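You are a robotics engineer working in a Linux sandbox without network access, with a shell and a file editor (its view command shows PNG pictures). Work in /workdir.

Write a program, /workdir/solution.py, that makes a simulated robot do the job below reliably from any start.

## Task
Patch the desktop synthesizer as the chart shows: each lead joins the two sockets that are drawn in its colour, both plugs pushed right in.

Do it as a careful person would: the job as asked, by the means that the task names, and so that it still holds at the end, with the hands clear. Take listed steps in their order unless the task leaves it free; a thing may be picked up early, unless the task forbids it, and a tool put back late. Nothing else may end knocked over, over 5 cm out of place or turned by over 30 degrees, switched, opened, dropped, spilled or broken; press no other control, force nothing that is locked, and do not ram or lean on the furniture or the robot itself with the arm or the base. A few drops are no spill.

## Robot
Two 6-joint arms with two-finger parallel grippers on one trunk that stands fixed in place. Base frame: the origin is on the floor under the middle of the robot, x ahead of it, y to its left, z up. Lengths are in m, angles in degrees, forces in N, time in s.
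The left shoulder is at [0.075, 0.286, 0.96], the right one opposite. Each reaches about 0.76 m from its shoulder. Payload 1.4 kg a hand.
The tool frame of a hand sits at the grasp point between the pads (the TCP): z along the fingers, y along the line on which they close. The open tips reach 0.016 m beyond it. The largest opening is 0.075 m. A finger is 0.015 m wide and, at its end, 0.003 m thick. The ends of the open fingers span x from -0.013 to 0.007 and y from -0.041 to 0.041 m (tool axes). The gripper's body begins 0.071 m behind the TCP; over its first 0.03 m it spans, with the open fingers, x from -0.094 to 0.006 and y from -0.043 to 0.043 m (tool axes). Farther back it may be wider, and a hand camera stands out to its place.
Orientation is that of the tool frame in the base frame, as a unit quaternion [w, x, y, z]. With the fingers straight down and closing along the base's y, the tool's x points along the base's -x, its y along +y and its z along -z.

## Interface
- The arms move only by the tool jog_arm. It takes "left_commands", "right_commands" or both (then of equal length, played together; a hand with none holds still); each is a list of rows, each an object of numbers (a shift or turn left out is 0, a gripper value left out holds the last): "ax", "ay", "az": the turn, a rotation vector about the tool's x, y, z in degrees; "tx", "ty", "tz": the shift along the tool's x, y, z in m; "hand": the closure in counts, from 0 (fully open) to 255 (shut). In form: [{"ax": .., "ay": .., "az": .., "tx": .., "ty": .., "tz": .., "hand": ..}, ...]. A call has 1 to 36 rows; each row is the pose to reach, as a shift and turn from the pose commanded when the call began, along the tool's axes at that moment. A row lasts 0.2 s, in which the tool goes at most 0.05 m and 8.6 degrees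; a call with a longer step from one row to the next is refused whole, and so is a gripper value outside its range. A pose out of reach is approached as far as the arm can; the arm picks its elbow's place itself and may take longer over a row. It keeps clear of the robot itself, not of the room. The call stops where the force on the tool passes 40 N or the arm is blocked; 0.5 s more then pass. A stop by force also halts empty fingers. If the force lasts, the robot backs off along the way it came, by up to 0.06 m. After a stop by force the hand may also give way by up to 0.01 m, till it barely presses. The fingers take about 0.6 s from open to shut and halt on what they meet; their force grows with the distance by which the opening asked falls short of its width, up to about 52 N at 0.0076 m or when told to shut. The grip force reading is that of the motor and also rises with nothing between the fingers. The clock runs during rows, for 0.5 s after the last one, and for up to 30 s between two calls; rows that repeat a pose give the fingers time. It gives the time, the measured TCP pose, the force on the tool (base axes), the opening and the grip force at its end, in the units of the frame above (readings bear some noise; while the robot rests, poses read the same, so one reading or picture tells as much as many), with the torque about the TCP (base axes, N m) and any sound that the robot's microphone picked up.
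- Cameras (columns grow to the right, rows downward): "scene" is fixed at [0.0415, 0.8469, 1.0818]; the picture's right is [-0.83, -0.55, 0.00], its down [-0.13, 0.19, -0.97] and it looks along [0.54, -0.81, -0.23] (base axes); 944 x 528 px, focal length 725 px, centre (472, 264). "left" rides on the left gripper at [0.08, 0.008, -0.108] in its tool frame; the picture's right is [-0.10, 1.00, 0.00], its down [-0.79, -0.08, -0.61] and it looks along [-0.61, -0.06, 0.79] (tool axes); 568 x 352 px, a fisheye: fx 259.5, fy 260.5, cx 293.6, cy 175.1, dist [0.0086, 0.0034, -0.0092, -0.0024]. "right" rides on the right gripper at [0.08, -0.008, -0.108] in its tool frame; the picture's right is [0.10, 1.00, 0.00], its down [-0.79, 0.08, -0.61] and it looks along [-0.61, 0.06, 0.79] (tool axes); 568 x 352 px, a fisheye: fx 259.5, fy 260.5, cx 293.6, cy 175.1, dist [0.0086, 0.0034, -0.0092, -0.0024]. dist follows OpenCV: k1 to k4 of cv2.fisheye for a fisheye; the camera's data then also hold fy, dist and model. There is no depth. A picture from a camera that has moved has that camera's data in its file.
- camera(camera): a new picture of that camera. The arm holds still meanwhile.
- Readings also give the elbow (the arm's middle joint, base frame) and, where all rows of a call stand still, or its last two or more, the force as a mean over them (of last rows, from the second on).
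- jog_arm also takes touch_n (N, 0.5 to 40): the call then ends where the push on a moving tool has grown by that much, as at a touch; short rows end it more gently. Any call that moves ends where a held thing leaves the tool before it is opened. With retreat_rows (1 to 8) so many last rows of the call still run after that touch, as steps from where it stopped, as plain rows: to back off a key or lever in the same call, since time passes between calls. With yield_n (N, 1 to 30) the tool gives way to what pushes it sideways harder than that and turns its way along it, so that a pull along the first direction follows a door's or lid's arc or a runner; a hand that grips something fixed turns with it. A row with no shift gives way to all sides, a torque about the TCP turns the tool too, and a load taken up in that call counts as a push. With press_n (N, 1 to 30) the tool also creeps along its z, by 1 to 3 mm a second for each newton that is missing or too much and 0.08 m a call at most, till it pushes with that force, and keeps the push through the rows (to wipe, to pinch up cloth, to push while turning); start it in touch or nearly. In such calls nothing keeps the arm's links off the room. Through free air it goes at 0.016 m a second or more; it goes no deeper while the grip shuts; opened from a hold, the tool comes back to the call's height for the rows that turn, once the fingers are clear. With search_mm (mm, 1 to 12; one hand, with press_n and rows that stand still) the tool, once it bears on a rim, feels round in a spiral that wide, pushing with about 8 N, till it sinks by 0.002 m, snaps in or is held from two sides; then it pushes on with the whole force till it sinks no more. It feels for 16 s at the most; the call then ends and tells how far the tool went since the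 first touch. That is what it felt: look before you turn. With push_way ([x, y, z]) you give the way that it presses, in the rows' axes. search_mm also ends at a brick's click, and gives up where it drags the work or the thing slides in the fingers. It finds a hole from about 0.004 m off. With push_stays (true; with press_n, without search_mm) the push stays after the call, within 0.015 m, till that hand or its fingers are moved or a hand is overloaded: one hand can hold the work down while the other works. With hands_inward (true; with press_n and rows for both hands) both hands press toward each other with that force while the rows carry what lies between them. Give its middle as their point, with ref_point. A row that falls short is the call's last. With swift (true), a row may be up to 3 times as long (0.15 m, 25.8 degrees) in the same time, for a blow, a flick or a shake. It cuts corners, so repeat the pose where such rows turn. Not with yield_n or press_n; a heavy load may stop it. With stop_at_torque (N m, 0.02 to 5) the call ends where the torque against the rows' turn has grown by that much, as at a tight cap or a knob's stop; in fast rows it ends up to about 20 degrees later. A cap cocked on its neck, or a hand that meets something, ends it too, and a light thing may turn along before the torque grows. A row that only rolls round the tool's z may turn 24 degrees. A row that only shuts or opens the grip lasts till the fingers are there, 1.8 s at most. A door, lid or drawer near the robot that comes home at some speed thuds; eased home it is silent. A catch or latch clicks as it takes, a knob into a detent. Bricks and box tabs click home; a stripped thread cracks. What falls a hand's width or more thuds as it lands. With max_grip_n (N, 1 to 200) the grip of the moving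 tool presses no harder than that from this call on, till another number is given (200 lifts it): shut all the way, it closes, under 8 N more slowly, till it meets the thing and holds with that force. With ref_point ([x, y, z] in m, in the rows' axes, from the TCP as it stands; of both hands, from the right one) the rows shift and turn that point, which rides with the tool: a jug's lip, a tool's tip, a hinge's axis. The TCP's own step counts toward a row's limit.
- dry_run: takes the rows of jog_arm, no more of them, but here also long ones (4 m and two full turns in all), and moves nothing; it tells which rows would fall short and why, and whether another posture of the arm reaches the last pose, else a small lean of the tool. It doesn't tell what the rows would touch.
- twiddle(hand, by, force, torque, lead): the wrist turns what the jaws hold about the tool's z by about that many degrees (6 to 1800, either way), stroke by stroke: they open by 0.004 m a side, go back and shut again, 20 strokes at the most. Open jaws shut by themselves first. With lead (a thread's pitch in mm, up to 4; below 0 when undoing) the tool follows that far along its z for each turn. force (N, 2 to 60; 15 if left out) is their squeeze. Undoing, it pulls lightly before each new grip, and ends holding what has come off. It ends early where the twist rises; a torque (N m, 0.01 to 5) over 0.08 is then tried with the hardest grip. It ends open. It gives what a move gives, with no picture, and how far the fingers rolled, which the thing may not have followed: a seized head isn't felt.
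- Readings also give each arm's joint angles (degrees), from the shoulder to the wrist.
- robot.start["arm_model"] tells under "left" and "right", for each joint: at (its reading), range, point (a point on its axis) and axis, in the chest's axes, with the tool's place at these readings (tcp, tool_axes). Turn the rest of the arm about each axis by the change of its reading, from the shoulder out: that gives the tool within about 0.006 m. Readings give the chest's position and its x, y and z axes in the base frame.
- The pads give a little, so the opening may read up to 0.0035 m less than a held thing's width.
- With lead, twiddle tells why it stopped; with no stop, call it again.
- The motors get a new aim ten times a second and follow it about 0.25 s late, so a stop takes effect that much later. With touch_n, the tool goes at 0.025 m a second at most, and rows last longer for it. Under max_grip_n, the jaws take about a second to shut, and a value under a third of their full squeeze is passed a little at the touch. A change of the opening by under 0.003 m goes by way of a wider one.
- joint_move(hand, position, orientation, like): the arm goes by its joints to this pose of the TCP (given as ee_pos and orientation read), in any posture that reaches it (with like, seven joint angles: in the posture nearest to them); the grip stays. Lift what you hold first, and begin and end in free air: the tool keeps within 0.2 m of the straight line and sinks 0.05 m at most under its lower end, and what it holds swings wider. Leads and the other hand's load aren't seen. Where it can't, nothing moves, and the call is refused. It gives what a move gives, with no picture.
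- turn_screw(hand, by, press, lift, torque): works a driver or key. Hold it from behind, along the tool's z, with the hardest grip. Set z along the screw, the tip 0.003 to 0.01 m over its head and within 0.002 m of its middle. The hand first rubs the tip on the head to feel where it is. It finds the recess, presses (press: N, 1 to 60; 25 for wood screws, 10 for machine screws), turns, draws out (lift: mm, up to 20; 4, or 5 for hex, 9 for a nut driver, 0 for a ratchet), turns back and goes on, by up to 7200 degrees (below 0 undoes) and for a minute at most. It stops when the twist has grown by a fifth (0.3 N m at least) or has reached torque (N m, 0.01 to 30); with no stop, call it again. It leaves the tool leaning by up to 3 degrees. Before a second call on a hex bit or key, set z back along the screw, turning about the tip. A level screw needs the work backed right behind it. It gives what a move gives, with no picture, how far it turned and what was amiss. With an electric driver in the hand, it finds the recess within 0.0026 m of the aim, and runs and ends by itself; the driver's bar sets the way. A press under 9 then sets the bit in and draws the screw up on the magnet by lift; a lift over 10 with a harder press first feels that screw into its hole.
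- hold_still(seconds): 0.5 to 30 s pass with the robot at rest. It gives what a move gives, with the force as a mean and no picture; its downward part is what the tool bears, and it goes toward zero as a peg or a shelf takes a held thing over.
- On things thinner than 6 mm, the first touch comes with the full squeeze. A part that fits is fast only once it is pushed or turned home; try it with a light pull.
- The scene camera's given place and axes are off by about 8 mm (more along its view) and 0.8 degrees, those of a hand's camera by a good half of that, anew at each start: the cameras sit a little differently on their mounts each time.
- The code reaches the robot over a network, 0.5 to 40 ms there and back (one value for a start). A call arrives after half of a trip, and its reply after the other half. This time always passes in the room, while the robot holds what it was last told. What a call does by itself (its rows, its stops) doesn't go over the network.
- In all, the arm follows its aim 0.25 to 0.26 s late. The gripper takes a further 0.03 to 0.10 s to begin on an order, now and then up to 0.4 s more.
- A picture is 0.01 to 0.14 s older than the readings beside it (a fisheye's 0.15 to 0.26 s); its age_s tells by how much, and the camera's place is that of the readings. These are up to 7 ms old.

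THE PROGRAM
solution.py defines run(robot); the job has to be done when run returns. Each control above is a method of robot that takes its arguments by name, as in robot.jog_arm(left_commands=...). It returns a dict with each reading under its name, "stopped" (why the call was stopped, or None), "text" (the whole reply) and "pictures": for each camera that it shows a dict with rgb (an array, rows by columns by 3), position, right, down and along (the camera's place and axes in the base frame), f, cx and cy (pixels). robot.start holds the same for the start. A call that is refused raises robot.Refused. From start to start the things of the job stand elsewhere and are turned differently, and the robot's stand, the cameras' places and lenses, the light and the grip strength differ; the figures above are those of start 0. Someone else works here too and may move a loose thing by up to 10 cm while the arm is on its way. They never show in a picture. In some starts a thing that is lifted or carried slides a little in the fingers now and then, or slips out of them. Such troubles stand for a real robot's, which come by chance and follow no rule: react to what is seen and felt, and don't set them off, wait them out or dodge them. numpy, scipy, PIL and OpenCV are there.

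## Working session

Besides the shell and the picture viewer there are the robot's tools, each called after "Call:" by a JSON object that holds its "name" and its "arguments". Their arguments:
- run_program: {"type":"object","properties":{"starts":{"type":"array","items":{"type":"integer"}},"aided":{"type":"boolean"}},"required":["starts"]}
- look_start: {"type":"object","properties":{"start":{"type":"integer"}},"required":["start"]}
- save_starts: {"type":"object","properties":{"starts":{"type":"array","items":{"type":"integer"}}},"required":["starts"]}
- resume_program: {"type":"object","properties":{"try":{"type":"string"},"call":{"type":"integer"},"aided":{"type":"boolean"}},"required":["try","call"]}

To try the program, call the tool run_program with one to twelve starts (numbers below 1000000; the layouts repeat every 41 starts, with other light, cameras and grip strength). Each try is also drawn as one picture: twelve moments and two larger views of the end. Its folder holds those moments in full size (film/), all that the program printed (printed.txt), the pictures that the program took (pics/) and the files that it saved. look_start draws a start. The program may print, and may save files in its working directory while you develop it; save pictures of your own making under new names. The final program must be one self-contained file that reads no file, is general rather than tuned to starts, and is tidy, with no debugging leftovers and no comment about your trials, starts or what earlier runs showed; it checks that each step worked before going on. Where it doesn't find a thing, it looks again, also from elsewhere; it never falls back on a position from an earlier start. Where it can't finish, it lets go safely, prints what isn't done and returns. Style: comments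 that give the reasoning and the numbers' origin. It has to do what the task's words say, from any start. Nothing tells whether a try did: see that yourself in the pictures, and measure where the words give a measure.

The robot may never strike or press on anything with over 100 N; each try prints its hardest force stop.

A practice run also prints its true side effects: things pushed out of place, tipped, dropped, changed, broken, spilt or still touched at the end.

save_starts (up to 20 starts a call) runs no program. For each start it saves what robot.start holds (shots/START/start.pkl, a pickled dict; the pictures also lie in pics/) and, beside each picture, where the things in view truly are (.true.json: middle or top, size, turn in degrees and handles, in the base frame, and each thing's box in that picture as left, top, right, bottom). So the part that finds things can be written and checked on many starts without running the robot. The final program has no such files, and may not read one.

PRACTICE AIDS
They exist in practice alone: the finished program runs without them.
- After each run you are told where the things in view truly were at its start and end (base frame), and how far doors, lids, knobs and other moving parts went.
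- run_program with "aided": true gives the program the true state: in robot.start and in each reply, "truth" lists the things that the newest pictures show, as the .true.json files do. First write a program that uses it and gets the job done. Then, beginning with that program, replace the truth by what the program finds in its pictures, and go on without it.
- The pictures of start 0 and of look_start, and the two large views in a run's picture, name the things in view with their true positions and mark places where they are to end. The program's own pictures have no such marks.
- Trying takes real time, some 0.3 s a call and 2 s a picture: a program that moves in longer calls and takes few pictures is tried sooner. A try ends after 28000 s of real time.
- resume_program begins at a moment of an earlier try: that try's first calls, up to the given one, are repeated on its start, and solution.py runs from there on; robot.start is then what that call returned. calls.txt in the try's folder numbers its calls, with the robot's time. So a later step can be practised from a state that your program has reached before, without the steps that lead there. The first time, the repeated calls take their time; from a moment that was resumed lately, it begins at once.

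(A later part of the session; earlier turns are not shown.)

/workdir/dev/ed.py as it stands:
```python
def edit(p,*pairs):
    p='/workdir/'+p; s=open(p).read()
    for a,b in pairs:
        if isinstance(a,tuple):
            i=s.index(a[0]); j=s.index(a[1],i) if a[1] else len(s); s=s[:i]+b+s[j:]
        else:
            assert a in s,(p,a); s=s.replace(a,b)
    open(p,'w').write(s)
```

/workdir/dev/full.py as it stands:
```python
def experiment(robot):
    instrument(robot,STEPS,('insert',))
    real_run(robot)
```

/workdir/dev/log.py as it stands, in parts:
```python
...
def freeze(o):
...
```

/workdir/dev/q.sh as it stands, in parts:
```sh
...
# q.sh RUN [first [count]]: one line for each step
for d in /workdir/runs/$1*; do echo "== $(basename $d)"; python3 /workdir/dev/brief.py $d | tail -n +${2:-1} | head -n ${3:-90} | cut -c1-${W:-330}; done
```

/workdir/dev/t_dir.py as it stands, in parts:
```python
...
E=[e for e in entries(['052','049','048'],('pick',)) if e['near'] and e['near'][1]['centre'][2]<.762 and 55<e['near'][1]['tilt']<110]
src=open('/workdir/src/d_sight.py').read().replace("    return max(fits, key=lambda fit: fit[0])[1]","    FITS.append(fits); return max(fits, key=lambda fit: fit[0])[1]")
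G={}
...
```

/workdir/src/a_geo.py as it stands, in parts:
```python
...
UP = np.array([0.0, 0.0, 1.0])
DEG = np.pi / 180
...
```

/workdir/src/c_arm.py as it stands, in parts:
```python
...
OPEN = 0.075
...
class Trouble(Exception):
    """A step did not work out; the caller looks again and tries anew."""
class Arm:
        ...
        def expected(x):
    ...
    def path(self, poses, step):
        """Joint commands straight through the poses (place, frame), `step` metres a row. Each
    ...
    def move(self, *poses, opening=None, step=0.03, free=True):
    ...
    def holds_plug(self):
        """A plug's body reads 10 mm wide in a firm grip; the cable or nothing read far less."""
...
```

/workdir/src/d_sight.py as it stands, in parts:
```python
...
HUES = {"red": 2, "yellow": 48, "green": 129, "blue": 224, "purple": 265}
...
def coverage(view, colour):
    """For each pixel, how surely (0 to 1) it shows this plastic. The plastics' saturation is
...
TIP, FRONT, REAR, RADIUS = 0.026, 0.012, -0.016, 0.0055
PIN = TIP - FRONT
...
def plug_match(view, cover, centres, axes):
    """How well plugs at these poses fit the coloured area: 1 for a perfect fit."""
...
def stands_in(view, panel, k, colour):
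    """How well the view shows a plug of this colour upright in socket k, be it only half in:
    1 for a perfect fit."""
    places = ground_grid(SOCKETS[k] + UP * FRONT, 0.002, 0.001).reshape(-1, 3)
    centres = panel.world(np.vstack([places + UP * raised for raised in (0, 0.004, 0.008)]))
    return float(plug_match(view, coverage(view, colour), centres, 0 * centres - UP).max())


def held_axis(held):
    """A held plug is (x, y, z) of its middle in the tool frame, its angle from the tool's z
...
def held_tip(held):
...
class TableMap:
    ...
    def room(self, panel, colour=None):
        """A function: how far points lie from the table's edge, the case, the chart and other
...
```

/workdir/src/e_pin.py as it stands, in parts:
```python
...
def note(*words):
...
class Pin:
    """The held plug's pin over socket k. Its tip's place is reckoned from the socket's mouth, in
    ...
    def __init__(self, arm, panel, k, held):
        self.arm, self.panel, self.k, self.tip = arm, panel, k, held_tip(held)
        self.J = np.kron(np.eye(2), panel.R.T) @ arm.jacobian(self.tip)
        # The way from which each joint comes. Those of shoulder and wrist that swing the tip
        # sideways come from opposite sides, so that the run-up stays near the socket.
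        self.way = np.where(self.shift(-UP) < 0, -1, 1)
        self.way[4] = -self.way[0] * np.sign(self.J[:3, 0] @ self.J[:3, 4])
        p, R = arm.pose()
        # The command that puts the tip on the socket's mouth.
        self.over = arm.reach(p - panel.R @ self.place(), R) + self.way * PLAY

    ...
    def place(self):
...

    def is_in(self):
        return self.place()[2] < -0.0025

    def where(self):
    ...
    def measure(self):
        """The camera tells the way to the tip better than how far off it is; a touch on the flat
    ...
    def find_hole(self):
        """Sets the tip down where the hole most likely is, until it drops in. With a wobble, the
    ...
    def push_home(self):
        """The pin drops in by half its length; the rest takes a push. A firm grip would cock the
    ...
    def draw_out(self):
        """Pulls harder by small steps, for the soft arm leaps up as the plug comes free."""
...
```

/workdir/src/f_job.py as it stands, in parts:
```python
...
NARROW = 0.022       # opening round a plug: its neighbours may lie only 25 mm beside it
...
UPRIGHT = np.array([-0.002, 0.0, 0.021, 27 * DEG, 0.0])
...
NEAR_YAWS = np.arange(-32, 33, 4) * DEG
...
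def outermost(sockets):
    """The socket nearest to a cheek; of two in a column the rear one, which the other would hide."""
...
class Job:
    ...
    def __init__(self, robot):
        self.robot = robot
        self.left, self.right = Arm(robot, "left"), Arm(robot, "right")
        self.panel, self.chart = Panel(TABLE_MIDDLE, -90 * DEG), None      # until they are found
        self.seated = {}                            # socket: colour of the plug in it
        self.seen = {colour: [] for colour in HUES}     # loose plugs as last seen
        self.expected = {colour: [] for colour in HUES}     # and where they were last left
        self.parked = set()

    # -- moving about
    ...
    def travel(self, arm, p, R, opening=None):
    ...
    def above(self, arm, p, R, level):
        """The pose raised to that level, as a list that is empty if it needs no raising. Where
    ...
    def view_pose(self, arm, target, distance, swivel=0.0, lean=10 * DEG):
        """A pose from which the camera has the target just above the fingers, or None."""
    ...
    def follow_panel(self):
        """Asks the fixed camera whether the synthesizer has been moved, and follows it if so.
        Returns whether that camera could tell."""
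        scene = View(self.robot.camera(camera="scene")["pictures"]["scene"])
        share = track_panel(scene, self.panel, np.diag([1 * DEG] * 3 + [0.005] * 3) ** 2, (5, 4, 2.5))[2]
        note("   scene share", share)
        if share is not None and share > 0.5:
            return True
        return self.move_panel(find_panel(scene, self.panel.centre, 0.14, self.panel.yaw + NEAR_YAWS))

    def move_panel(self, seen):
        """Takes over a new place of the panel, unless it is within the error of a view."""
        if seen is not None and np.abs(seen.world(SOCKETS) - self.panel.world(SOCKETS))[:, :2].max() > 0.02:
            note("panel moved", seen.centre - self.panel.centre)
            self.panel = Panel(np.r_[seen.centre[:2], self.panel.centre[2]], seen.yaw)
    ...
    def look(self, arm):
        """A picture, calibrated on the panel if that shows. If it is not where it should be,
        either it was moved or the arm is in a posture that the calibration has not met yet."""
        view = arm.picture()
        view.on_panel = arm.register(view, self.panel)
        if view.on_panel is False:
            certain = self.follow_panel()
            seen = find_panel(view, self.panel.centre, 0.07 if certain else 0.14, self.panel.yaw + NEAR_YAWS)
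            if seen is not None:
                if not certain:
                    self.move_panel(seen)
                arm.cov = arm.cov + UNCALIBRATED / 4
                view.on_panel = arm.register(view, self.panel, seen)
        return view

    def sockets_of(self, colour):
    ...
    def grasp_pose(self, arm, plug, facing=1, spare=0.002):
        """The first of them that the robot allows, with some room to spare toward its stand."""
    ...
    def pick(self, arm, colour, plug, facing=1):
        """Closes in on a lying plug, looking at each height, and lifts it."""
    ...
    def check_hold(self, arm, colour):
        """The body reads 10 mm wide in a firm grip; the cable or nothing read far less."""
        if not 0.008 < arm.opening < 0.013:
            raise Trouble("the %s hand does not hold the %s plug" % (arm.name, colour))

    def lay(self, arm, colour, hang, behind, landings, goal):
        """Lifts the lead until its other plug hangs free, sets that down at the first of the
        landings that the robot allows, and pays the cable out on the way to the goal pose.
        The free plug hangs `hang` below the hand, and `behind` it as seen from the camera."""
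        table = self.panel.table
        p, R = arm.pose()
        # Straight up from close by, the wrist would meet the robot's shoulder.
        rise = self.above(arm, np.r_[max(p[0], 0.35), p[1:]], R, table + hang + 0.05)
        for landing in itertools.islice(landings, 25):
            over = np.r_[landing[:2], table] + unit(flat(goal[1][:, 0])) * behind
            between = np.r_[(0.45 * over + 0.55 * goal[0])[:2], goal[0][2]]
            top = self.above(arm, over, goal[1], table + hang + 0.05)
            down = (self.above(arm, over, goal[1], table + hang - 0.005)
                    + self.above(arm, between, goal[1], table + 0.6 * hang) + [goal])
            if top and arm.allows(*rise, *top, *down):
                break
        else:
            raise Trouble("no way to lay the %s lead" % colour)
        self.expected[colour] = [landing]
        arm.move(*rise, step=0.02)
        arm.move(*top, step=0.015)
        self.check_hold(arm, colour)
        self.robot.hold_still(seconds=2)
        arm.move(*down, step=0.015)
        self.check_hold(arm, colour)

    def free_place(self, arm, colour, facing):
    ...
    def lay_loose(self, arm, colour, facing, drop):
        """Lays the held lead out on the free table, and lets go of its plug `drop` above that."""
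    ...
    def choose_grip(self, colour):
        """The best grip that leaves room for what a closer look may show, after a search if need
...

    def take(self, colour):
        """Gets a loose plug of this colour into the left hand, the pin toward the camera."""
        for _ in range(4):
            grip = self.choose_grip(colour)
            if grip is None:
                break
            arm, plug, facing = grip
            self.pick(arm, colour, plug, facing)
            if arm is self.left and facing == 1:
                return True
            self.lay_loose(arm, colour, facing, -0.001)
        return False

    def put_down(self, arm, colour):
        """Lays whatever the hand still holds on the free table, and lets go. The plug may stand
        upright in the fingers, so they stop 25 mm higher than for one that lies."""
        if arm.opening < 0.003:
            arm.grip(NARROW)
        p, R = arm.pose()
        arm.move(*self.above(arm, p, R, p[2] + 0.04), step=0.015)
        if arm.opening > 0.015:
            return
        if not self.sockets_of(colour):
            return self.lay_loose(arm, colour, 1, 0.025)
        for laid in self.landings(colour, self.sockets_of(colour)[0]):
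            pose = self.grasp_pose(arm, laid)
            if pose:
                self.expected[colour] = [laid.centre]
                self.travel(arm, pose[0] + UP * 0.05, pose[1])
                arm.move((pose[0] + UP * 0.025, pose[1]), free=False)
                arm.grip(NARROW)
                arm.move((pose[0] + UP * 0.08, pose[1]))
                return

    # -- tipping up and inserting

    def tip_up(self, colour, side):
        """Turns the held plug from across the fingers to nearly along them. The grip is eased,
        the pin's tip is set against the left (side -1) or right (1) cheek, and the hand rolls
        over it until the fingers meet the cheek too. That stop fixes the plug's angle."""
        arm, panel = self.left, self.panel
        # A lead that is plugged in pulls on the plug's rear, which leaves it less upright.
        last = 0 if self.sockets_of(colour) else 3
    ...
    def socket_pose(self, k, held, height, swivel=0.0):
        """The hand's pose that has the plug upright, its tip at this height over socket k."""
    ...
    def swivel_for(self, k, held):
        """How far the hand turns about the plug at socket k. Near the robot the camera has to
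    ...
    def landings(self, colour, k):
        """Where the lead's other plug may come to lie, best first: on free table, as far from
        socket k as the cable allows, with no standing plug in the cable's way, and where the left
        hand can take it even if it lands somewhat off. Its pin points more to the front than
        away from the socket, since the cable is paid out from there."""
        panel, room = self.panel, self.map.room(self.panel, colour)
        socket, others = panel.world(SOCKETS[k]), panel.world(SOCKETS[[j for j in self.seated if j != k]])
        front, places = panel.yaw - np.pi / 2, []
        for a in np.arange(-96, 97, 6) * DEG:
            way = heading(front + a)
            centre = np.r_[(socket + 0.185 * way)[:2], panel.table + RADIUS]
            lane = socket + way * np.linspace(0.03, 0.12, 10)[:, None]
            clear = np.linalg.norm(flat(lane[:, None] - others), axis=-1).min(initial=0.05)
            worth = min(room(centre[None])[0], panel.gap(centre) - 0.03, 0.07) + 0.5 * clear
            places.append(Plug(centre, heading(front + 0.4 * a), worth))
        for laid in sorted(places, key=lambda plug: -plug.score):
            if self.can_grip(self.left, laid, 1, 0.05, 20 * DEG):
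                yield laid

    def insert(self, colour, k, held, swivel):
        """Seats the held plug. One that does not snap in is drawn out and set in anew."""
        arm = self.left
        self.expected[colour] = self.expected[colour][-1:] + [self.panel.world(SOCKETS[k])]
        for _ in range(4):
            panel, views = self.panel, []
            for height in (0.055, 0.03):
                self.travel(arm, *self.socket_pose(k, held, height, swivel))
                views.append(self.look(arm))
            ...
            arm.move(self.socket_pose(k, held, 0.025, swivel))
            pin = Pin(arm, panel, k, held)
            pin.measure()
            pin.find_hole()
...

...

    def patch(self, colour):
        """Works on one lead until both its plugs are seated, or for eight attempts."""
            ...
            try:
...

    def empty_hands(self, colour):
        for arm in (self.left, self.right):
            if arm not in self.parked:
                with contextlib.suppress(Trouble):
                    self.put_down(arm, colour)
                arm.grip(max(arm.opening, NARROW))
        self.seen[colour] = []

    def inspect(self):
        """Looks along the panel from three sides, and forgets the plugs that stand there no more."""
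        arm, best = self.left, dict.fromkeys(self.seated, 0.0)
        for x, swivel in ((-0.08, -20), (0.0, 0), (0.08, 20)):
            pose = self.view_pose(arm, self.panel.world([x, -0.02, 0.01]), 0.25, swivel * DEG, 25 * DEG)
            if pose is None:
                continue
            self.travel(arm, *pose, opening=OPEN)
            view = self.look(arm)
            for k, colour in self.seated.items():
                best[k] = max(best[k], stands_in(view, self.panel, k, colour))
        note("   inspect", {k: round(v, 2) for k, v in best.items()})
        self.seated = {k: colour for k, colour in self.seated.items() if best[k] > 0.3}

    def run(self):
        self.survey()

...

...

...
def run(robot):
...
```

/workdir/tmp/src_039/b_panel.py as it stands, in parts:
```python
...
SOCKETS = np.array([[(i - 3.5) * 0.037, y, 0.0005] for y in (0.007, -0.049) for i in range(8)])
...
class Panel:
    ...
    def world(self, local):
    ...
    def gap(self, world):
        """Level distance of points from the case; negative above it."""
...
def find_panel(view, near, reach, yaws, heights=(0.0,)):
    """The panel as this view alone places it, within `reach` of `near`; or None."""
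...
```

```bash
cd /workdir; cat > tmp/e1.py <<'EOF'
import sys; sys.path.insert(0,'/workdir/dev')
from ed import edit
edit('src/e_pin.py',
("""        self.arm, self.panel, self.k, self.tip = arm, panel, k, held_tip(held)
""","""        self.arm, self.panel, self.k = arm, panel, k
        self.tip, self.axis, self.angles = held_tip(held), held_axis(held), held[3:]
"""),
("""    def is_in(self):
        return self.place()[2] < -0.0025
""","""    def held(self):
        return np.r_[self.tip - TIP * self.axis, self.angles]

    def is_in(self):
        return self.place()[2] < -0.0025

    def may_be_in(self):
        \"\"\"Whether the hand is still here, and the plug either in the socket or out of the fingers.\"\"\"
        here = (np.abs(self.place()) < [0.012, 0.012, 0.035]).all()
        return here and (self.is_in() or not self.arm.holds_plug())
"""))
edit('src/f_job.py',
("""        self.parked = set()
""","""        self.landed = {colour: [] for colour in HUES}       # where its free plug has been set down
        self.pins = {}                              # socket: the last plug that was brought to it
        self.parked = set()
"""),
("""        return self.move_panel(find_panel(scene, self.panel.centre, 0.14, self.panel.yaw + NEAR_YAWS))

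    def move_panel(self, seen):
        \"\"\"Takes over a new place of the panel, unless it is within the error of a view.\"\"\"
        if seen is not None and np.abs(seen.world(SOCKETS) - self.panel.world(SOCKETS))[:, :2].max() > 0.02:
""","""        return self.move_panel(find_panel(scene, self.panel.centre, 0.14, self.panel.yaw + NEAR_YAWS), 0.005)

    def move_panel(self, seen, error):
        \"\"\"Takes over a new place of the panel, unless it is within the error of the view.\"\"\"
        if seen is not None and np.abs(seen.world(SOCKETS) - self.panel.world(SOCKETS))[:, :2].max() > error:
"""),
("self.move_panel(seen)\n","self.move_panel(seen, 0.02)\n"),
("""        \"\"\"The body reads 10 mm wide in a firm grip; the cable or nothing read far less.\"\"\"
        if not 0.008 < arm.opening < 0.013:
""","""        if not arm.holds_plug():
"""),
("""        The free plug hangs `hang` below the hand, and `behind` it as seen from the camera.\"\"\"
""","""        The free plug hangs `hang` below the hand, and `behind` it as seen from the camera.
        Returns the landing.\"\"\"
"""),
("""        # Straight up from close by, the wrist would meet the robot's shoulder.
        rise = self.above(arm, np.r_[max(p[0], 0.35), p[1:]], R, table + hang + 0.05)
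""","""        # Straight up from close by, the wrist would meet the robot's shoulder, and the lead would
        # hang beside the table's edge.
        rise = self.above(arm, np.r_[np.clip(p[0] + 0.05, 0.35, max(p[0], 0.45)), p[1:]], R, table + hang + 0.05)
"""),
("""        arm.move(*top, step=0.015)
        self.check_hold(arm, colour)
        self.robot.hold_still(seconds=2)
        arm.move(*down, step=0.015)
        self.check_hold(arm, colour)
""","""        arm.move(*top, step=0.015)
        self.robot.hold_still(seconds=2)        # till it has ceased to swing
        arm.move(*down, step=0.015)
        return landing
"""),
(("    def take(self, colour):","    # -- tipping up"),'''    def take(self, colour):
        """Gets a loose plug of this colour into the left hand, the pin toward the camera. One that
        the hand has to lean for sits badly for tipping up, so it is first moved to a better place."""
        for attempt in range(4):
            grip = self.choose_grip(colour)
            if grip is None:
                break
            arm, plug, facing = grip
            self.pick(arm, colour, plug, facing)
            leans = arm.pose()[1][2, 2] > -np.cos(12 * DEG) and not attempt and not self.sockets_of(colour)
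            if arm is self.left and facing == 1 and not leans:
                return True
            self.lay_loose(arm, colour, facing, -0.001)
        return False

    def put_down(self, arm, colour):
        """Lets go of whatever the hand may still hold, be it only the cable: at a socket or near
        the table at once, else on a free place. The plug may stand upright in the fingers, so
        they stop 25 mm higher than for one that lies."""
        if arm is self.left and any(pin.may_be_in() for pin in self.pins.values()):
            return self.back_off()
        p, R = arm.pose()
        if not arm.holds_plug() and p[2] < self.panel.table + 0.06:
            arm.grip(max(arm.opening, NARROW))
        arm.move(*self.above(arm, p, R, p[2] + 0.04), step=0.015)
        if arm.opening > 0.015:
            return
        if not self.sockets_of(colour):
            return self.lay_loose(arm, colour, 1, 0.025)
        for laid in self.landings(colour, self.sockets_of(colour)[0]):
            pose = self.grasp_pose(arm, laid)
            if pose:
                self.expected[colour] = [laid.centre]
                self.travel(arm, pose[0] + UP * 0.05, pose[1])
                arm.move((pose[0] + UP * 0.025, pose[1]), free=False)
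                arm.grip(NARROW)
                arm.move((pose[0] + UP * 0.08, pose[1]))
                return

'''),
("""        hand can take it even if it lands somewhat off. Its pin points more to the front than
        away from the socket, since the cable is paid out from there.\"\"\"
""","""        hand can take it even if it lands somewhat off. Its pin points more to the front than
        away from the socket, since the cable is paid out from there. Beside the case the cable
        may catch on a corner, and a place that has been tried before is likely to fail again.\"\"\"
"""),
("""            worth = min(room(centre[None])[0], panel.gap(centre) - 0.03, 0.07) + 0.5 * clear
""","""            tried = sum(np.linalg.norm(centre - before) < 0.06 for before in self.landed[colour])
            worth = (min(room(centre[None])[0], panel.gap(centre) - 0.03, 0.07) + 0.5 * clear
                     - 0.01 * a ** 2 - 0.02 * tried)
"""),
(("            pin = Pin(arm, panel, k, held)\n","    def patch(self, colour):"),'''            pin = self.pins[k] = Pin(arm, panel, k, held)
            arm.heard = ""
            pin.measure()
            pin.find_hole()
            if self.seat(colour, pin):
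                return
            held = pin.held()
        raise Trouble("the %s plug does not hold in socket %d" % (colour, k))

    def seat(self, colour, pin):
        """Pushes the plug home and lets go of it, or draws it out if it does not snap in."""
        if not pin.push_home():
            pin.draw_out()
            return False
        self.seated[pin.k] = colour
        self.back_off()
        return True

    def back_off(self):
        """Lets go of a standing plug and draws the fingers back, away from its cable."""
        arm = self.left
        arm.grip(NARROW)
        p, R = arm.pose()
        arm.move((p - R[:, 2] * 0.03 + UP * 0.015, R), (p - R[:, 2] * 0.06 + UP * 0.05, R), step=0.015, free=False)
        self.look(arm)

    def grip_standing(self, colour, k):
        """Takes hold of the plug in socket k; returns its Pin, or None if none stands there."""
        arm = self.left
        swivel = self.swivel_for(k, UPRIGHT)
        for back, up in ((0.06, 0.05), (0.03, 0.012), (0.012, 0), (0, 0)):
            p, R = self.socket_pose(k, UPRIGHT, -PIN, swivel)
            self.travel(arm, p - R[:, 2] * back + UP * up, R, opening=NARROW)
            view = self.look(arm)
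            if back > 0.05 and not stands_in(view, self.panel, k, colour):
                return None
        arm.grip(0)
        self.look(arm)
        p, R = arm.pose()
        x, _, z = (self.panel.world(SOCKETS[k] + UP * FRONT) - p) @ R
        self.pins[k] = Pin(arm, self.panel, k, np.array([x, 0, z, np.arctan2(-R[2, 0], -R[2, 2]), 0]))
        self.check_hold(arm, colour)
        return self.pins[k]

    def unplug(self, colour, k):
        """Takes a seated plug out again; returns how it then sits in the fingers."""
        pin = self.grip_standing(colour, k)
        del self.seated[k]
        if pin is None:
            raise Trouble("the %s plug has come out of socket %d" % (colour, k))
        pin.draw_out()
        return pin.held()

    def plug_in(self, colour):
        """Seats one more plug of this lead. The socket nearer to a cheek comes first, since the
        second plug has to reach that cheek. If it lies where no hand can take it, the first one
        comes out again and the lead is laid anew."""
        fixed = self.sockets_of(colour)
        k = outermost([k for k in self.chart[colour] if k not in fixed])
        pin = k in self.pins and self.grip_standing(colour, k)      # an attempt may have left it there
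        if pin:
            if self.seat(colour, pin):
                return
            held = pin.held()
        elif self.take(colour):
            held = self.tip_up(colour, np.sign(SOCKETS[fixed[0]][0]) if fixed else 1)
        elif fixed:
            k = fixed.pop()
            held = self.unplug(colour, k)
        else:
            raise Trouble("no %s plug found that can be gripped" % colour)
        swivel = self.swivel_for(k, held)
        if not fixed:
            landings = (laid.centre for laid in self.landings(colour, k))
            goal = self.socket_pose(k, held, 0.055, swivel)
            self.landed[colour].append(self.lay(self.left, colour, 0.25, 0.08, landings, goal))
        self.insert(colour, k, held, swivel)

'''),
(("    def empty_hands(self, colour):","    def run(self):"),'''    def empty_hands(self, colour):
        for arm in (self.left, self.right):
            if arm not in self.parked:
                for _ in range(3):
                    with contextlib.suppress(Trouble):
                        self.put_down(arm, colour)
                        break
                arm.grip(max(arm.opening, NARROW))
        self.seen[colour] = []

    def inspect(self):
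        """Looks along the panel from three sides, and forgets the plugs that stand there no more."""
        arm, views = self.left, []
        for x, swivel in ((-0.08, -20), (0.0, 0), (0.08, 20)):
            pose = self.view_pose(arm, self.panel.world([x, -0.02, 0.01]), 0.25, swivel * DEG, 25 * DEG)
            if pose is not None:
                self.travel(arm, *pose, opening=OPEN)
                views.append(self.look(arm))
        self.seated = {k: colour for k, colour in self.seated.items()
                       if any(stands_in(view, self.panel, k, colour) for view in views)}
        note("   inspect", self.seated)

'''))
edit('src/d_sight.py',
('''    """How well the view shows a plug of this colour upright in socket k, be it only half in:
    1 for a perfect fit."""
''','''    """Whether the view shows a plug of this colour upright in socket k, be it only half in. A
    cable that crosses an empty socket fits up to 0.2."""
'''),
("    return float(plug_match(view, coverage(view, colour), centres, 0 * centres - UP).max())",
 "    return plug_match(view, coverage(view, colour), centres, 0 * centres - UP).max() > 0.3"))
EOF
python3 tmp/e1.py; cat dev/harness.py; cat dev/log.py; cat src/b_panel.py | head -50; grep -l "pop" runs/*/calls.txt 2>/dev/null | head
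```

```text
# ======== development harness
real_run = run
import pickle, traceback, time, copyreg
np.set_printoptions(precision=3, suppress=True, linewidth=200)
class Spy:
    Refused = Exception
    def __init__(s, robot):
        s._r = robot; s.start = robot.start; s.n = 0; s.truth = robot.start.get('truth'); s.Refused = robot.Refused; s.pics = 2; s.last = {}
    def __getattr__(s, k):
        if k.startswith('_'): raise AttributeError(k)
        def f(**kw):
            r = getattr(s._r, k)(**kw)
            if k=='dry_run':
                s.n += 1
                if 'every row is in reach' not in r['text']: print('   |#%d dry'%s.n, r['text'][:150].replace('\n',' '))
                return r
            s.n += 1; s.last.update(r)
            if r.get('truth'): s.truth = r['truth']
            for l in r['text'].split('\n'):
                if not l.startswith(('t:', 'left_', 'right_', 'chest', 'taken', 'stops so far', 'left joints', 'right joints')): print('   |#%d' % s.n, l[:300])
            return r
        return f
    def __reduce__(s): return (dict, ())
def things(spy, name):
    T = spy.truth; T = T['things'] if isinstance(T, dict) else T
    return [t for t in T if name in t['name']]
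def run(robot):
    spy = Spy(robot)
    try: experiment(spy)
    except Exception: print('\n'.join(l for l in traceback.format_exc().split('\n') if l.strip(' ~^'))[-500:])
    save()
    print('calls', spy.n); print(' ' * 2500)
import base64, zlib
def freeze(o):
    if isinstance(o,TableMap): return ('OBJ','TableMap',{'label':o.label.astype(np.uint8),'z':float(o.points[0,0,2])})
    if isinstance(o,(Job,Arm,Panel,Plug)): return ('OBJ',type(o).__name__,{k:freeze(v) for k,v in o.__dict__.items() if k!='robot' and not isinstance(v,View)})
    if isinstance(o,dict): return {k:freeze(v) for k,v in o.items()}
    if isinstance(o,list): return [freeze(v) for v in o]
    if isinstance(o,set): return ('SET',[a.name if isinstance(a,Arm) else a for a in o])
    return o
def thaw(o,robot):
    if isinstance(o,tuple) and o and isinstance(o[0],str) and o[0]=='OBJ':
        if o[1]=='TableMap':
            m=TableMap(Panel([0,0,o[2]['z']+CASE_HEIGHT],0)); m.label=o[2]['label'].astype(int); return m
        c=globals()[o[1]]; x=c.__new__(c); x.__dict__={k:thaw(v,robot) for k,v in o[2].items()}
        if c in (Job,Arm): x.robot=robot
        if c is Job: x.parked={getattr(x,n) for n in x.parked}
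        return x
    if isinstance(o,tuple) and o and isinstance(o[0],str) and o[0]=='SET': return set(o[1])
    if isinstance(o,dict): return {k:thaw(v,robot) for k,v in o.items()}
    if isinstance(o,list): return [thaw(v,robot) for v in o]
    return o
LOG=[]; CK={}; INFO={}; STACK=[]
def cnt(v):
    if not hasattr(v,'counts'): return '-'
    (a,b),h=v.counts; return '%d/%d %d/%d h%d%s'%(*a,*b,h,'' if getattr(v,'on_panel',True) else ' OFF')
MOVES=[]
def instrument(robot,steps,scene=()):
    count={'left':0,'right':0}
    def near_truth(job,arm):
        if not robot.truth: return None
        sy=things(robot,'synth')
        if sy: INFO['TP']=Panel([*sy[0]['centre'][:2],.7815],sy[0]['yaw']*DEG)
        if 'TP' not in INFO: return None
        p,R=arm.pose(); best=None
        for t in things(robot,'patch plug'):
            c=job.panel.world(INFO['TP'].local(np.array(t['centre']))); d=(c-p)@R
            if best is None or np.linalg.norm(d)<np.linalg.norm(best[0]): best=(d,t,c)
        return best if best and np.linalg.norm(best[0])<.1 else None
    pic=Arm.picture
    def picture(arm):
        v=pic(arm); count[arm.name]+=1; v.tag=(arm.name,count[arm.name]); return v
    Arm.picture=picture
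    play=Arm.play
    def play2(arm,path,opening=None,**o):
        q0,a0=arm.q.copy(),arm.aim.copy(); r=play(arm,path,opening,**o)
        MOVES.append(dict(n=robot.n,arm=arm.name,q0=q0,a0=a0,path=np.array(path),q=arm.q.copy(),o=list(o),where=list(STACK),force=arm.force)); return r
    Arm.play=play2
    def show(x):
        if isinstance(x,Arm): return x.name
        if isinstance(x,float): return '%.2f'%x
        if isinstance(x,np.ndarray) and len(x)==5: return ''
        if isinstance(x,Plug): return '%s/%d'%(x.centre[:2].round(3),azimuth(x.axis)/DEG)
        return str(x.round(3) if isinstance(x,np.ndarray) else x)
    def logview(self,arm,r):
        INFO['job']=None; t=near_truth(self,arm); s=''; lean=np.arcsin(-arm.pose()[1][2,0])/DEG
        if t: s='%s %s tilt %d lean %.0f z %.0f'%(t[1]['name'][:3],(t[0]*1e3).round(1),t[1]['tilt'],lean,t[1]['centre'][2]*1e3)
        print('#%d      %s%d %s'%(robot.n,r.tag[0][0],r.tag[1],cnt(r)),s,'@'+STACK[-1][:3] if STACK else '')
        LOG.append(dict(tag=r.tag,n=robot.n,where=list(STACK),R=r.R,C=r.C,hand=r.hand,white=r.white,opening=arm.opening,panel=(self.panel.centre,self.panel.yaw),truth=robot.truth,near=t,lean=lean,seated=dict(getattr(self,'seated',{}))))
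    wh=Pin.where
    def wh2(self):
        r=wh(self); logview(self,self.arm,self.view); return r
    Pin.where=wh2
    def wrapm(name):
        f=getattr(Job,name)
        def g(self,*a,**k):
            if name!='look':
                print('#%d %s%s'%(robot.n,' '*len(STACK),name),*[show(x) for x in a if not isinstance(x,(tuple,list,View)) and not hasattr(x,'send') and np.ndim(x)<2])
                CK.setdefault(robot.n,zlib.compress(pickle.dumps((freeze(self),freeze(INFO)))))
            STACK.append(name)
            try: r=f(self,*a,**k)
            except Trouble as e: print('#%d !! %s: %s'%(robot.n,name,e)); raise
            finally: STACK.pop()
            if name=='look': logview(self,a[0],r)
            if name in scene: robot.camera(camera='scene')
            return r
        setattr(Job,name,g)
    for n in ('look',)+tuple(steps): wrapm(n)
    fh=find_held_plug
    def fh2(*a):
        r=fh(*a); print('      held',(r[0][:3]*1e3).round(1),(r[0][3:]/DEG).round(1),'score %.2f'%r[1]); return r
    globals()['find_held_plug']=fh2
def restore(robot):
    j,i=pickle.loads(zlib.decompress(base64.b64decode(STATE))); INFO.update(thaw(i,robot)); robot.n=STATE_N
    return thaw(j,robot)
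def save():
    pickle.dump(LOG,open('log.pkl','wb')); pickle.dump(CK,open('ck.pkl','wb')); pickle.dump(MOVES,open('moves.pkl','wb'))
STEPS=('pick','lay','lay_loose','tip_up','insert','overview','plug_in','put_down','unplug','inspect')


# ---------------------------------------------------------------- the synthesizer's panel
# Panel frame: origin in the middle of its face, x to the player's right, y to the back.
# The figures are the instrument's own, measured on rectified pictures of it.

CASE = np.array([0.168, 0.085])      # half length and half depth, wooden cheeks included
CASE_HEIGHT = 0.040
FACE_X = 0.159                       # where the cream face meets the cheeks
BAND_X, BAND_Y = 0.1532, (-0.0178, 0.0347)    # the dark stripe behind the outputs
SOCKETS = np.array([[(i - 3.5) * 0.037, y, 0.0005] for y in (0.007, -0.049) for i in range(8)])


def panel_edges():
    """Points on the panel's printed edges, each with its normal toward the bright side."""
    lines = [((-0.145, BAND_Y[0]), (0.145, BAND_Y[0]), (0, -1), 30),
             ((-0.145, BAND_Y[1]), (0.145, BAND_Y[1]), (0, 1), 30),
             ((-0.150, -CASE[1]), (0.150, -CASE[1]), (0, 1), 20)]
    for s in (-1, 1):
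        lines += [((s * BAND_X, -0.012), (s * BAND_X, 0.030), (s, 0), 6),
                  ((s * FACE_X, -0.078), (s * FACE_X, 0.075), (-s, 0), 12)]
    points = np.vstack([np.linspace((*a, 0), (*b, 0), n) for a, b, _, n in lines])
    normals = np.vstack([np.tile((*normal, 0.0), (n, 1)) for _, _, normal, n in lines])
    return points, normals


EDGE_POINTS, EDGE_NORMALS = panel_edges()


class Panel:
    """Where the synthesizer stands."""

    def __init__(self, centre, yaw):
        self.centre, self.yaw, self.R = np.array(centre, float), yaw, turn(UP * yaw)
        self.table = self.centre[2] - CASE_HEIGHT

    def world(self, local):
        return self.centre + np.asarray(local) @ self.R.T

    def local(self, world):
        return (world - self.centre) @ self.R

    def gap(self, world):
        """Level distance of points from the case; negative above it."""
        d = np.abs(self.local(world)[..., :2]) - CASE
        return np.linalg.norm(np.maximum(d, 0), axis=-1) + np.minimum(d.max(-1), 0)


def search_panel(view, near, reach, yaws, count):
    """Coarse search: the view, laid flat at the panel's height, is correlated with the
```

```bash
cd /workdir; cat > tmp/e1.py <<'EOF'
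import sys; sys.path.insert(0,'/workdir/dev')
from ed import edit
edit('src/f_job.py',
("""        arm = self.left
        swivel = self.swivel_for(k, UPRIGHT)
        for back, up in ((0.06, 0.05), (0.03, 0.012), (0.012, 0), (0, 0)):
            p, R = self.socket_pose(k, UPRIGHT, -PIN, swivel)
            self.travel(arm, p - R[:, 2] * back + UP * up, R, opening=NARROW)
            view = self.look(arm)
            if back > 0.05 and not stands_in(view, self.panel, k, colour):
                return None
""","""        arm, views = self.left, []
        swivel = self.swivel_for(k, UPRIGHT)
        for back, up in ((0.06, 0.05), (0.03, 0.012), (0.012, 0), (0, 0)):
            p, R = self.socket_pose(k, UPRIGHT, -PIN, swivel)
            self.travel(arm, p - R[:, 2] * back + UP * up, R, opening=NARROW)
            views.append(self.look(arm))
            if len(views) == 2 and not any(stands_in(view, self.panel, k, colour) for view in views):
                return None
"""))
edit('dev/log.py',
("if isinstance(o,(Job,Arm,Panel,Plug)): return ('OBJ',type(o).__name__,{k:freeze(v) for k,v in o.__dict__.items() if k!='robot' and","if isinstance(o,(Job,Arm,Panel,Plug,Pin)): return ('OBJ',type(o).__name__,{k:freeze(v) for k,v in o.__dict__.items() if k not in ('robot','arm') and"),
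("        if c is Job: x.parked={getattr(x,n) for n in x.parked}\n","        if c is Job:\n            x.parked={getattr(x,n) for n in x.parked}\n            for pin in x.__dict__.setdefault('pins',{}).values(): pin.arm=x.left\n            x.__dict__.setdefault('landed',{c:[] for c in HUES})\n"),
("'unplug','inspect')","'unplug','inspect','grip_standing')"))
EOF
python3 tmp/e1.py; cat dev/brief.py; dev/build.sh dev/full.py; python3 -m pyflakes solution.py 2>/dev/null | head; grep -h "pop" runs/05[0-4]*/printed.txt | head
```

```text
import sys,re
out=[]; last=lz=''
def add(t):
    if not out: out.append('')
    out[-1]+=' '+t
sq=lambda t: re.sub(r'\s+',' ',t).replace('[ ','[').replace(' ]',']').strip()
rnd=lambda t: re.sub(r'-?\d+\.\d*',lambda m:'%d'%round(float(m.group())),t)
for l in open(sys.argv[1]+'/printed.txt'):
    l=l.rstrip(); t=sq(l)
    if not t or re.match(r'(red|yellow|green|blue|purple) \[|chart',t) or re.search(r'dry |heard: snap|hover|reached|^tilt|stops so far',t): continue
    m=re.match(r'#\d+ ([lr]\d+) ',t)
    if m:
        mm=re.search(r'(\[.*\]) tilt (\d+) lean (-?\d+)',t); last=m.group(1)+(rnd(mm.group(1))+'t%s/%s'%mm.group(2,3) if mm else '')
        mz=re.search(r'tilt (\d+) lean -?\d+ z (\d+)',t); lz='%st%s'%(mz.group(2),mz.group(1)) if mz else '?' 
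        if 'OFF' in t: add('OFF:'+m.group(1))
        continue
    if re.match(r'#\d+ plug_in',t): out.append(t.replace('plug_in ',''))
    elif '!! plug_in' in t: continue
    elif '!!' in t: add('{'+last+'} '+t[:90]); out.append('  ')
    elif re.match(r'#\d+ (lay_loose|lay|overview|put_down|pick|tip_up|insert|unplug|inspect)',t):
        w=t.split()+['']*4; add({'lay_loose':'ST','unplug':'UNPLUG','inspect':'INSPECT','lay':'lay','overview':'ov','put_down':'DOWN','pick':'pick'+w[2][:1],'tip_up':'{'+last+'} tip','insert':w[0]+'ins'+w[3]+('@'+w[4] if w[4]!='0.00' else '')}[w[1]]+(w[4]+w[5] if w[1]=='pick' else ''))
    elif t.startswith('held'):
        m=re.match(r'held (\[.*?\]) \[(\S+) .*score (\S+)',t); add('{%s} h%s%s s%s'%(last,rnd(m.group(1)),rnd(m.group(2)),m.group(3)[1:]))
    elif t.startswith('touch'): add('T'+re.search(r' (\S+)\] tip',t).group(1))
    elif t.startswith('landed'): add('L'+rnd(t[7:]))
    elif t.startswith('pushed'): w=t.split(); add('P%s/%s%s%s'%(w[1],w[2],'+' if w[3]=='True' else '-',rnd(w[-1][:-1])))
    elif t.startswith('pulled'): w=t.split(); add('pull%s,%s,%s(%s)'%(*w[1:4],lz))
    elif t.startswith('draw'): w=t.split(); add('D%s:%s'%(w[1],rnd(w[2])))
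    elif t.startswith('depth'): add('d'+re.search(r' (\S+)\]',t).group(1)+'f'+rnd(t.split()[-1])+'('+lz+')')
    elif t.startswith('|#'): add('<'+re.sub(r'stopped in row \d+ \((left|right) hand\): |; the commanded.*|approached as far as the arm can','',t[1:])[:70]+'>')
    else: out.append('  '+t[:150])
print('\n'.join(o for o in out if o.strip()))
   |#112 heard: pop
   |#246 heard: pop
   |#309 heard: pop
   |#366 heard: pop
   |#423 heard: pop
   |#480 heard: pop
   |#537 heard: pop
   |#594 heard: pop
   |#1045 heard: pop
   |#1102 heard: pop
```

```bash
cd /workdir; sed -i "s/unplug|inspect)',t):/unplug|inspect|grip_standing)',t):/; s/'unplug':'UNPLUG',/'unplug':'UNPLUG','grip_standing':'STANDING',/" dev/brief.py
```

```text
(no output)
```

Call:
{"name": "run_program", "arguments": {"starts": [25,22,10,30,29,1], "aided": true}}

```text
start 25: the program ran to its end; ended at 50 s after 22 calls; force stops 0; side effects: none; picture: runs/055_start25/film.png
truly, at the start (base frame, m): red patch lead middle [0.56, 0.004, 0.743]; red patch plug middle [0.384, -0.023, 0.745], turned -76.0 degrees; red patch plug middle [0.736, 0.031, 0.745], turned 103.0 degrees; blue patch lead middle [0.59, -0.078, 0.743]; blue patch plug middle [0.412, -0.076, 0.745], turned -86.0 degrees; blue patch plug middle [0.768, -0.079, 0.745], turned 93.0 degrees; green patch lead middle [0.595, -0.16, 0.743]; green patch plug middle [0.417, -0.16, 0.745], turned -84.0 degrees; green patch plug middle [0.773, -0.16, 0.745], turned 94.0 degrees; yellow patch lead middle [0.595, -0.185, 0.743]; yellow patch plug middle [0.417, -0.185, 0.745], turned -84.0 degrees; yellow patch plug middle [0.773, -0.185, 0.745], turned 95.0 degrees; purple patch lead middle [0.595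, -0.21, 0.743]; purple patch plug middle [0.417, -0.21, 0.745], turned -84.0 degrees; purple patch plug middle [0.773, -0.21, 0.745], turned 95.0 degrees; desktop synthesizer middle [0.558, 0.304, 0.767], turned -67.0 degrees
truly, at the end (base frame, m): red patch lead middle [0.56, 0.004, 0.743]; red patch plug middle [0.384, -0.023, 0.745], turned -76.0 degrees; red patch plug middle [0.736, 0.031, 0.745], turned 103.0 degrees; blue patch lead middle [0.59, -0.078, 0.743]; blue patch plug middle [0.412, -0.076, 0.745], turned -86.0 degrees; blue patch plug middle [0.768, -0.079, 0.745], turned 93.0 degrees; green patch lead middle [0.595, -0.16, 0.743]; green patch plug middle [0.417, -0.16, 0.745], turned -84.0 degrees; green patch plug middle [0.773, -0.16, 0.745], turned 94.0 degrees; yellow patch lead middle [0.595, -0.185, 0.743]; yellow patch plug middle [0.417, -0.185, 0.745], turned -84.0 degrees; yellow patch plug middle [0.773, -0.185, 0.745], turned 95.0 degrees; purple patch lead middle [0.595, -0.21, 0.743]; purple patch plug middle [0.417, -0.21, 0.745], turned -84.0 degrees; purple patch plug middle [0.773, -0.21, 0.745], turned 95.0 degrees; desktop synthesizer middle [0.558, 0.304, 0.767], turned -67.0 degrees

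start 22: the program ran to its end; ended at 40 s after 20 calls; force stops 0; side effects: none; picture: runs/055_start22/film.png
truly, at the start (base frame, m): red patch lead middle [0.469, -0.009, 0.743]; red patch plug middle [0.292, 0.006, 0.745], turned -90.0 degrees; red patch plug middle [0.647, -0.023, 0.745], turned 90.0 degrees; blue patch lead middle [0.495, -0.085, 0.743]; blue patch plug middle [0.317, -0.085, 0.745], turned -85.0 degrees; blue patch plug middle [0.673, -0.085, 0.745], turned 94.0 degrees; green patch lead middle [0.495, -0.11, 0.743]; green patch plug middle [0.317, -0.11, 0.745], turned -84.0 degrees; green patch plug middle [0.673, -0.11, 0.745], turned 94.0 degrees; yellow patch lead middle [0.495, -0.135, 0.743]; yellow patch plug middle [0.317, -0.135, 0.745], turned -84.0 degrees; yellow patch plug middle [0.673, -0.135, 0.745], turned 95.0 degrees; purple patch lead middle [0.495, -0.16, 0.743]; purple patch plug middle [0.317, -0.16, 0.745], turned -84.0 degrees; purple patch plug middle [0.673, -0.16, 0.745], turned 95.0 degrees; desktop synthesizer middle [0.48, 0.411, 0.767], turned -90.0 degrees
truly, at the end (base frame, m): red patch lead middle [0.469, -0.009, 0.743]; red patch plug middle [0.292, 0.006, 0.745], turned -90.0 degrees; red patch plug middle [0.647, -0.023, 0.745], turned 90.0 degrees; blue patch lead middle [0.495, -0.085, 0.743]; blue patch plug middle [0.317, -0.085, 0.745], turned -85.0 degrees; blue patch plug middle [0.673, -0.085, 0.745], turned 94.0 degrees; green patch lead middle [0.495, -0.11, 0.743]; green patch plug middle [0.317, -0.11, 0.745], turned -84.0 degrees; green patch plug middle [0.673, -0.11, 0.745], turned 94.0 degrees; yellow patch lead middle [0.495, -0.135, 0.743];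 yellow patch plug middle [0.317, -0.135, 0.745], turned -84.0 degrees; yellow patch plug middle [0.673, -0.135, 0.745], turned 95.0 degrees; purple patch lead middle [0.495, -0.16, 0.743]; purple patch plug middle [0.317, -0.16, 0.745], turned -84.0 degrees; purple patch plug middle [0.673, -0.16, 0.745], turned 95.0 degrees; desktop synthesizer middle [0.48, 0.411, 0.767], turned -90.0 degrees

start 10: the program ran to its end; ended at 41 s after 20 calls; force stops 0; side effects: none; picture: runs/055_start10/film.png
truly, at the start (base frame, m): red patch lead middle [0.416, 0.007, 0.744]; red patch plug middle [0.244, -0.031, 0.745], turned -84.0 degrees; red patch plug middle [0.589, 0.049, 0.745], turned 104.0 degrees; blue patch lead middle [0.438, -0.058, 0.743]; blue patch plug middle [0.261, -0.076, 0.745], turned -80.0 degrees; blue patch plug middle [0.615, -0.04, 0.745], turned 100.0 degrees; green patch lead middle [0.421, 0.021, 0.743]; green patch plug middle [0.245, 0.028, 0.745], turned -80.0 degrees; green patch plug middle [0.598, 0.007, 0.745], turned 95.0 degrees; yellow patch lead middle [0.433, -0.118, 0.743]; yellow patch plug middle [0.255, -0.107, 0.745], turned -89.0 degrees; yellow patch plug middle [0.611, -0.129, 0.745], turned 91.0 degrees; purple patch lead middle [0.415, -0.164, 0.743]; purple patch plug middle [0.237, -0.167, 0.745], turned -85.0 degrees; purple patch plug middle [0.593, -0.162, 0.745], turned 95.0 degrees; desktop synthesizer middle [0.442, 0.421, 0.767], turned -85.0 degrees
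truly, at the end (base frame, m): red patch lead middle [0.416, 0.007, 0.744]; red patch plug middle [0.244, -0.031, 0.745], turned -84.0 degrees; red patch plug middle [0.589, 0.049, 0.745], turned 104.0 degrees; blue patch lead middle [0.438, -0.058, 0.743]; blue patch plug middle [0.261, -0.076, 0.745], turned -80.0 degrees; blue patch plug middle [0.615, -0.04, 0.745], turned 100.0 degrees; green patch lead middle [0.421, 0.021, 0.743]; green patch plug middle [0.245, 0.028, 0.745], turned -80.0 degrees; green patch plug middle [0.598, 0.007, 0.745], turned 95.0 degrees; yellow patch lead middle [0.433, -0.118, 0.743]; yellow patch plug middle [0.255, -0.107, 0.745], turned -89.0 degrees; yellow patch plug middle [0.611, -0.129, 0.745], turned 91.0 degrees; purple patch lead middle [0.415, -0.164, 0.743]; purple patch plug middle [0.237, -0.167, 0.745], turned -85.0 degrees; purple patch plug middle [0.593, -0.162, 0.745], turned 95.0 degrees; desktop synthesizer middle [0.442, 0.421, 0.767], turned -85.0 degrees

start 30: the program ran to its end; ended at 52 s after 22 calls; force stops 0; side effects: none; picture: runs/055_start30/film.png
truly, at the start (base frame, m): red patch lead middle [0.532, -0.035, 0.743]; red patch plug middle [0.354, -0.037, 0.745], turned -84.0 degrees; red patch plug middle [0.71, -0.032, 0.745], turned 95.0 degrees; blue patch lead middle [0.545, -0.085, 0.743]; blue patch plug middle [0.367, -0.085, 0.745], turned -85.0 degrees; blue patch plug middle [0.723, -0.085, 0.745], turned 94.0 degrees; green patch lead middle [0.545, -0.11, 0.743]; green patch plug middle [0.367, -0.11, 0.745], turned -84.0 degrees; green patch plug middle [0.723, -0.11, 0.745], turned 94.0 degrees; yellow patch lead middle [0.545, -0.135, 0.743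]; yellow patch plug middle [0.367, -0.135, 0.745], turned -84.0 degrees; yellow patch plug middle [0.723, -0.135, 0.745], turned 95.0 degrees; purple patch lead middle [0.545, -0.16, 0.743]; purple patch plug middle [0.367, -0.16, 0.745], turned -84.0 degrees; purple patch plug middle [0.723, -0.16, 0.745], turned 95.0 degrees
truly, at the end (base frame, m): red patch lead middle [0.532, -0.035, 0.743]; red patch plug middle [0.354, -0.037, 0.745], turned -84.0 degrees; red patch plug middle [0.71, -0.032, 0.745], turned 95.0 degrees; blue patch lead middle [0.545, -0.085, 0.743]; blue patch plug middle [0.367, -0.085, 0.745], turned -85.0 degrees; blue patch plug middle [0.723, -0.085, 0.745], turned 94.0 degrees; green patch lead middle [0.545, -0.11, 0.743]; green patch plug middle [0.367, -0.11, 0.745], turned -84.0 degrees; green patch plug middle [0.723, -0.11, 0.745], turned 94.0 degrees; yellow patch lead middle [0.545, -0.135, 0.743]; yellow patch plug middle [0.367, -0.135, 0.745], turned -84.0 degrees; yellow patch plug middle [0.723, -0.135, 0.745], turned 95.0 degrees; purple patch lead middle [0.545, -0.16, 0.743]; purple patch plug middle [0.367, -0.16, 0.745], turned -84.0 degrees; purple patch plug middle [0.723, -0.16, 0.745], turned 95.0 degrees; desktop synthesizer middle [0.522, 0.39, 0.767], turned -72.0 degrees

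start 29: the program ran to its end; ended at 43 s after 22 calls; force stops 0; side effects: none; picture: runs/055_start29/film.png
truly, at the start (base frame, m): red patch lead middle [0.485, -0.181, 0.744]; red patch plug middle [0.316, -0.127, 0.745], turned -98.0 degrees; red patch plug middle [0.655, -0.235, 0.745], turned 77.0 degrees; blue patch lead middle [0.492, -0.161, 0.743]; blue patch plug middle [0.316, -0.184, 0.745], turned -80.0 degrees; blue patch plug middle [0.669, -0.162, 0.745], turned 86.0 degrees; green patch lead middle [0.461, -0.297, 0.743]; green patch plug middle [0.283, -0.292, 0.745], turned -87.0 degrees; green patch plug middle [0.639, -0.303, 0.745], turned 91.0 degrees; yellow patch lead middle [0.495, -0.335, 0.743]; yellow patch plug middle [0.317, -0.335, 0.745], turned -84.0 degrees; yellow patch plug middle [0.673, -0.335, 0.745], turned 95.0 degrees; purple patch lead middle [0.495, -0.36, 0.743]; purple patch plug middle [0.317, -0.36, 0.745], turned -84.0 degrees; purple patch plug middle [0.673, -0.36, 0.745], turned 95.0 degrees; desktop synthesizer middle [0.547, 0.193, 0.767], turned -84.0 degrees
truly, at the end (base frame, m): red patch lead middle [0.485, -0.181, 0.744]; red patch plug middle [0.316, -0.127, 0.745], turned -98.0 degrees; red patch plug middle [0.655, -0.235, 0.745], turned 77.0 degrees; blue patch lead middle [0.492, -0.161, 0.743]; blue patch plug middle [0.316, -0.184, 0.745], turned -80.0 degrees; blue patch plug middle [0.669, -0.162, 0.745], turned 86.0 degrees; green patch lead middle [0.461, -0.297, 0.743]; green patch plug middle [0.283, -0.292, 0.745], turned -87.0 degrees; green patch plug middle [0.639, -0.303, 0.745], turned 91.0 degrees; yellow patch lead middle [0.495, -0.335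, 0.743]; yellow patch plug middle [0.317, -0.335, 0.745], turned -84.0 degrees; yellow patch plug middle [0.673, -0.335, 0.745], turned 95.0 degrees; purple patch lead middle [0.495, -0.36, 0.743]; purple patch plug middle [0.317, -0.36, 0.745], turned -84.0 degrees; purple patch plug middle [0.673, -0.36, 0.745], turned 95.0 degrees; desktop synthesizer middle [0.547, 0.193, 0.767], turned -84.0 degrees

start 1: the program ran to its end; ended at 40 s after 20 calls; force stops 0; side effects: none; picture: runs/055_start1/film.png
truly, at the start (base frame, m): red patch lead middle [0.394, -0.141, 0.743]; red patch plug middle [0.216, -0.143, 0.745], turned -85.0 degrees; red patch plug middle [0.572, -0.139, 0.745], turned 95.0 degrees; blue patch lead middle [0.395, -0.185, 0.743]; blue patch plug middle [0.217, -0.185, 0.745], turned -85.0 degrees; blue patch plug middle [0.573, -0.185, 0.745], turned 94.0 degrees; green patch lead middle [0.395, -0.21, 0.743]; green patch plug middle [0.217, -0.21, 0.745], turned -84.0 degrees; green patch plug middle [0.573, -0.21, 0.745], turned 94.0 degrees; yellow patch lead middle [0.395, -0.235, 0.743]; yellow patch plug middle [0.217, -0.235, 0.745], turned -84.0 degrees; yellow patch plug middle [0.573, -0.235, 0.745], turned 95.0 degrees; purple patch lead middle [0.395, -0.26, 0.743]; purple patch plug middle [0.217, -0.26, 0.745], turned -84.0 degrees; purple patch plug middle [0.573, -0.26, 0.745], turned 95.0 degrees; desktop synthesizer middle [0.396, 0.298, 0.767], turned -68.0 degrees
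truly, at the end (base frame, m): red patch lead middle [0.394, -0.141, 0.743]; red patch plug middle [0.216, -0.143, 0.745], turned -85.0 degrees; red patch plug middle [0.572, -0.139, 0.745], turned 95.0 degrees; blue patch lead middle [0.395, -0.185, 0.743]; blue patch plug middle [0.217, -0.185, 0.745], turned -85.0 degrees; blue patch plug middle [0.573, -0.185, 0.745], turned 94.0 degrees; green patch lead middle [0.395, -0.21, 0.743]; green patch plug middle [0.217, -0.21, 0.745], turned -84.0 degrees; green patch plug middle [0.573, -0.21, 0.745], turned 94.0 degrees; yellow patch lead middle [0.395, -0.235, 0.743]; yellow patch plug middle [0.217, -0.235, 0.745], turned -84.0 degrees; yellow patch plug middle [0.573, -0.235, 0.745], turned 95.0 degrees; purple patch lead middle [0.395, -0.26, 0.743]; purple patch plug middle [0.217, -0.26, 0.745], turned -84.0 degrees; purple patch plug middle [0.573, -0.26, 0.745], turned 95.0 degrees; desktop synthesizer middle [0.396, 0.298, 0.767], turned -68.0 degrees
```

```bash
cd /workdir; grep -v '^ *$' runs/055_start22/printed.txt | tail -12 | cut -c1-250
```

```text
#18 overview right [ 0.3  -0.15]
#20      r4 -  @ove
line 1319, in survey
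    self.note_plugs(view, colour)
  File "solution.py", line 1221, in note_plugs
    found = find_plugs(view, self.panel, colour, self.sockets_of(colour), self.seen[colour])
  File "solution.py", line 843, in find_plugs
    found.append(fit_plug(view, cover, image, uv, level, known))
  File "solution.py", line 815, in fit_plug
    if any(p.score > 0.8 and np.linalg.norm(p.centre - at) < 0.03 and p.axis @ axes[0] > 0.6 for p in known):
TypeError: 'bool' object is not iterable
calls 20
```

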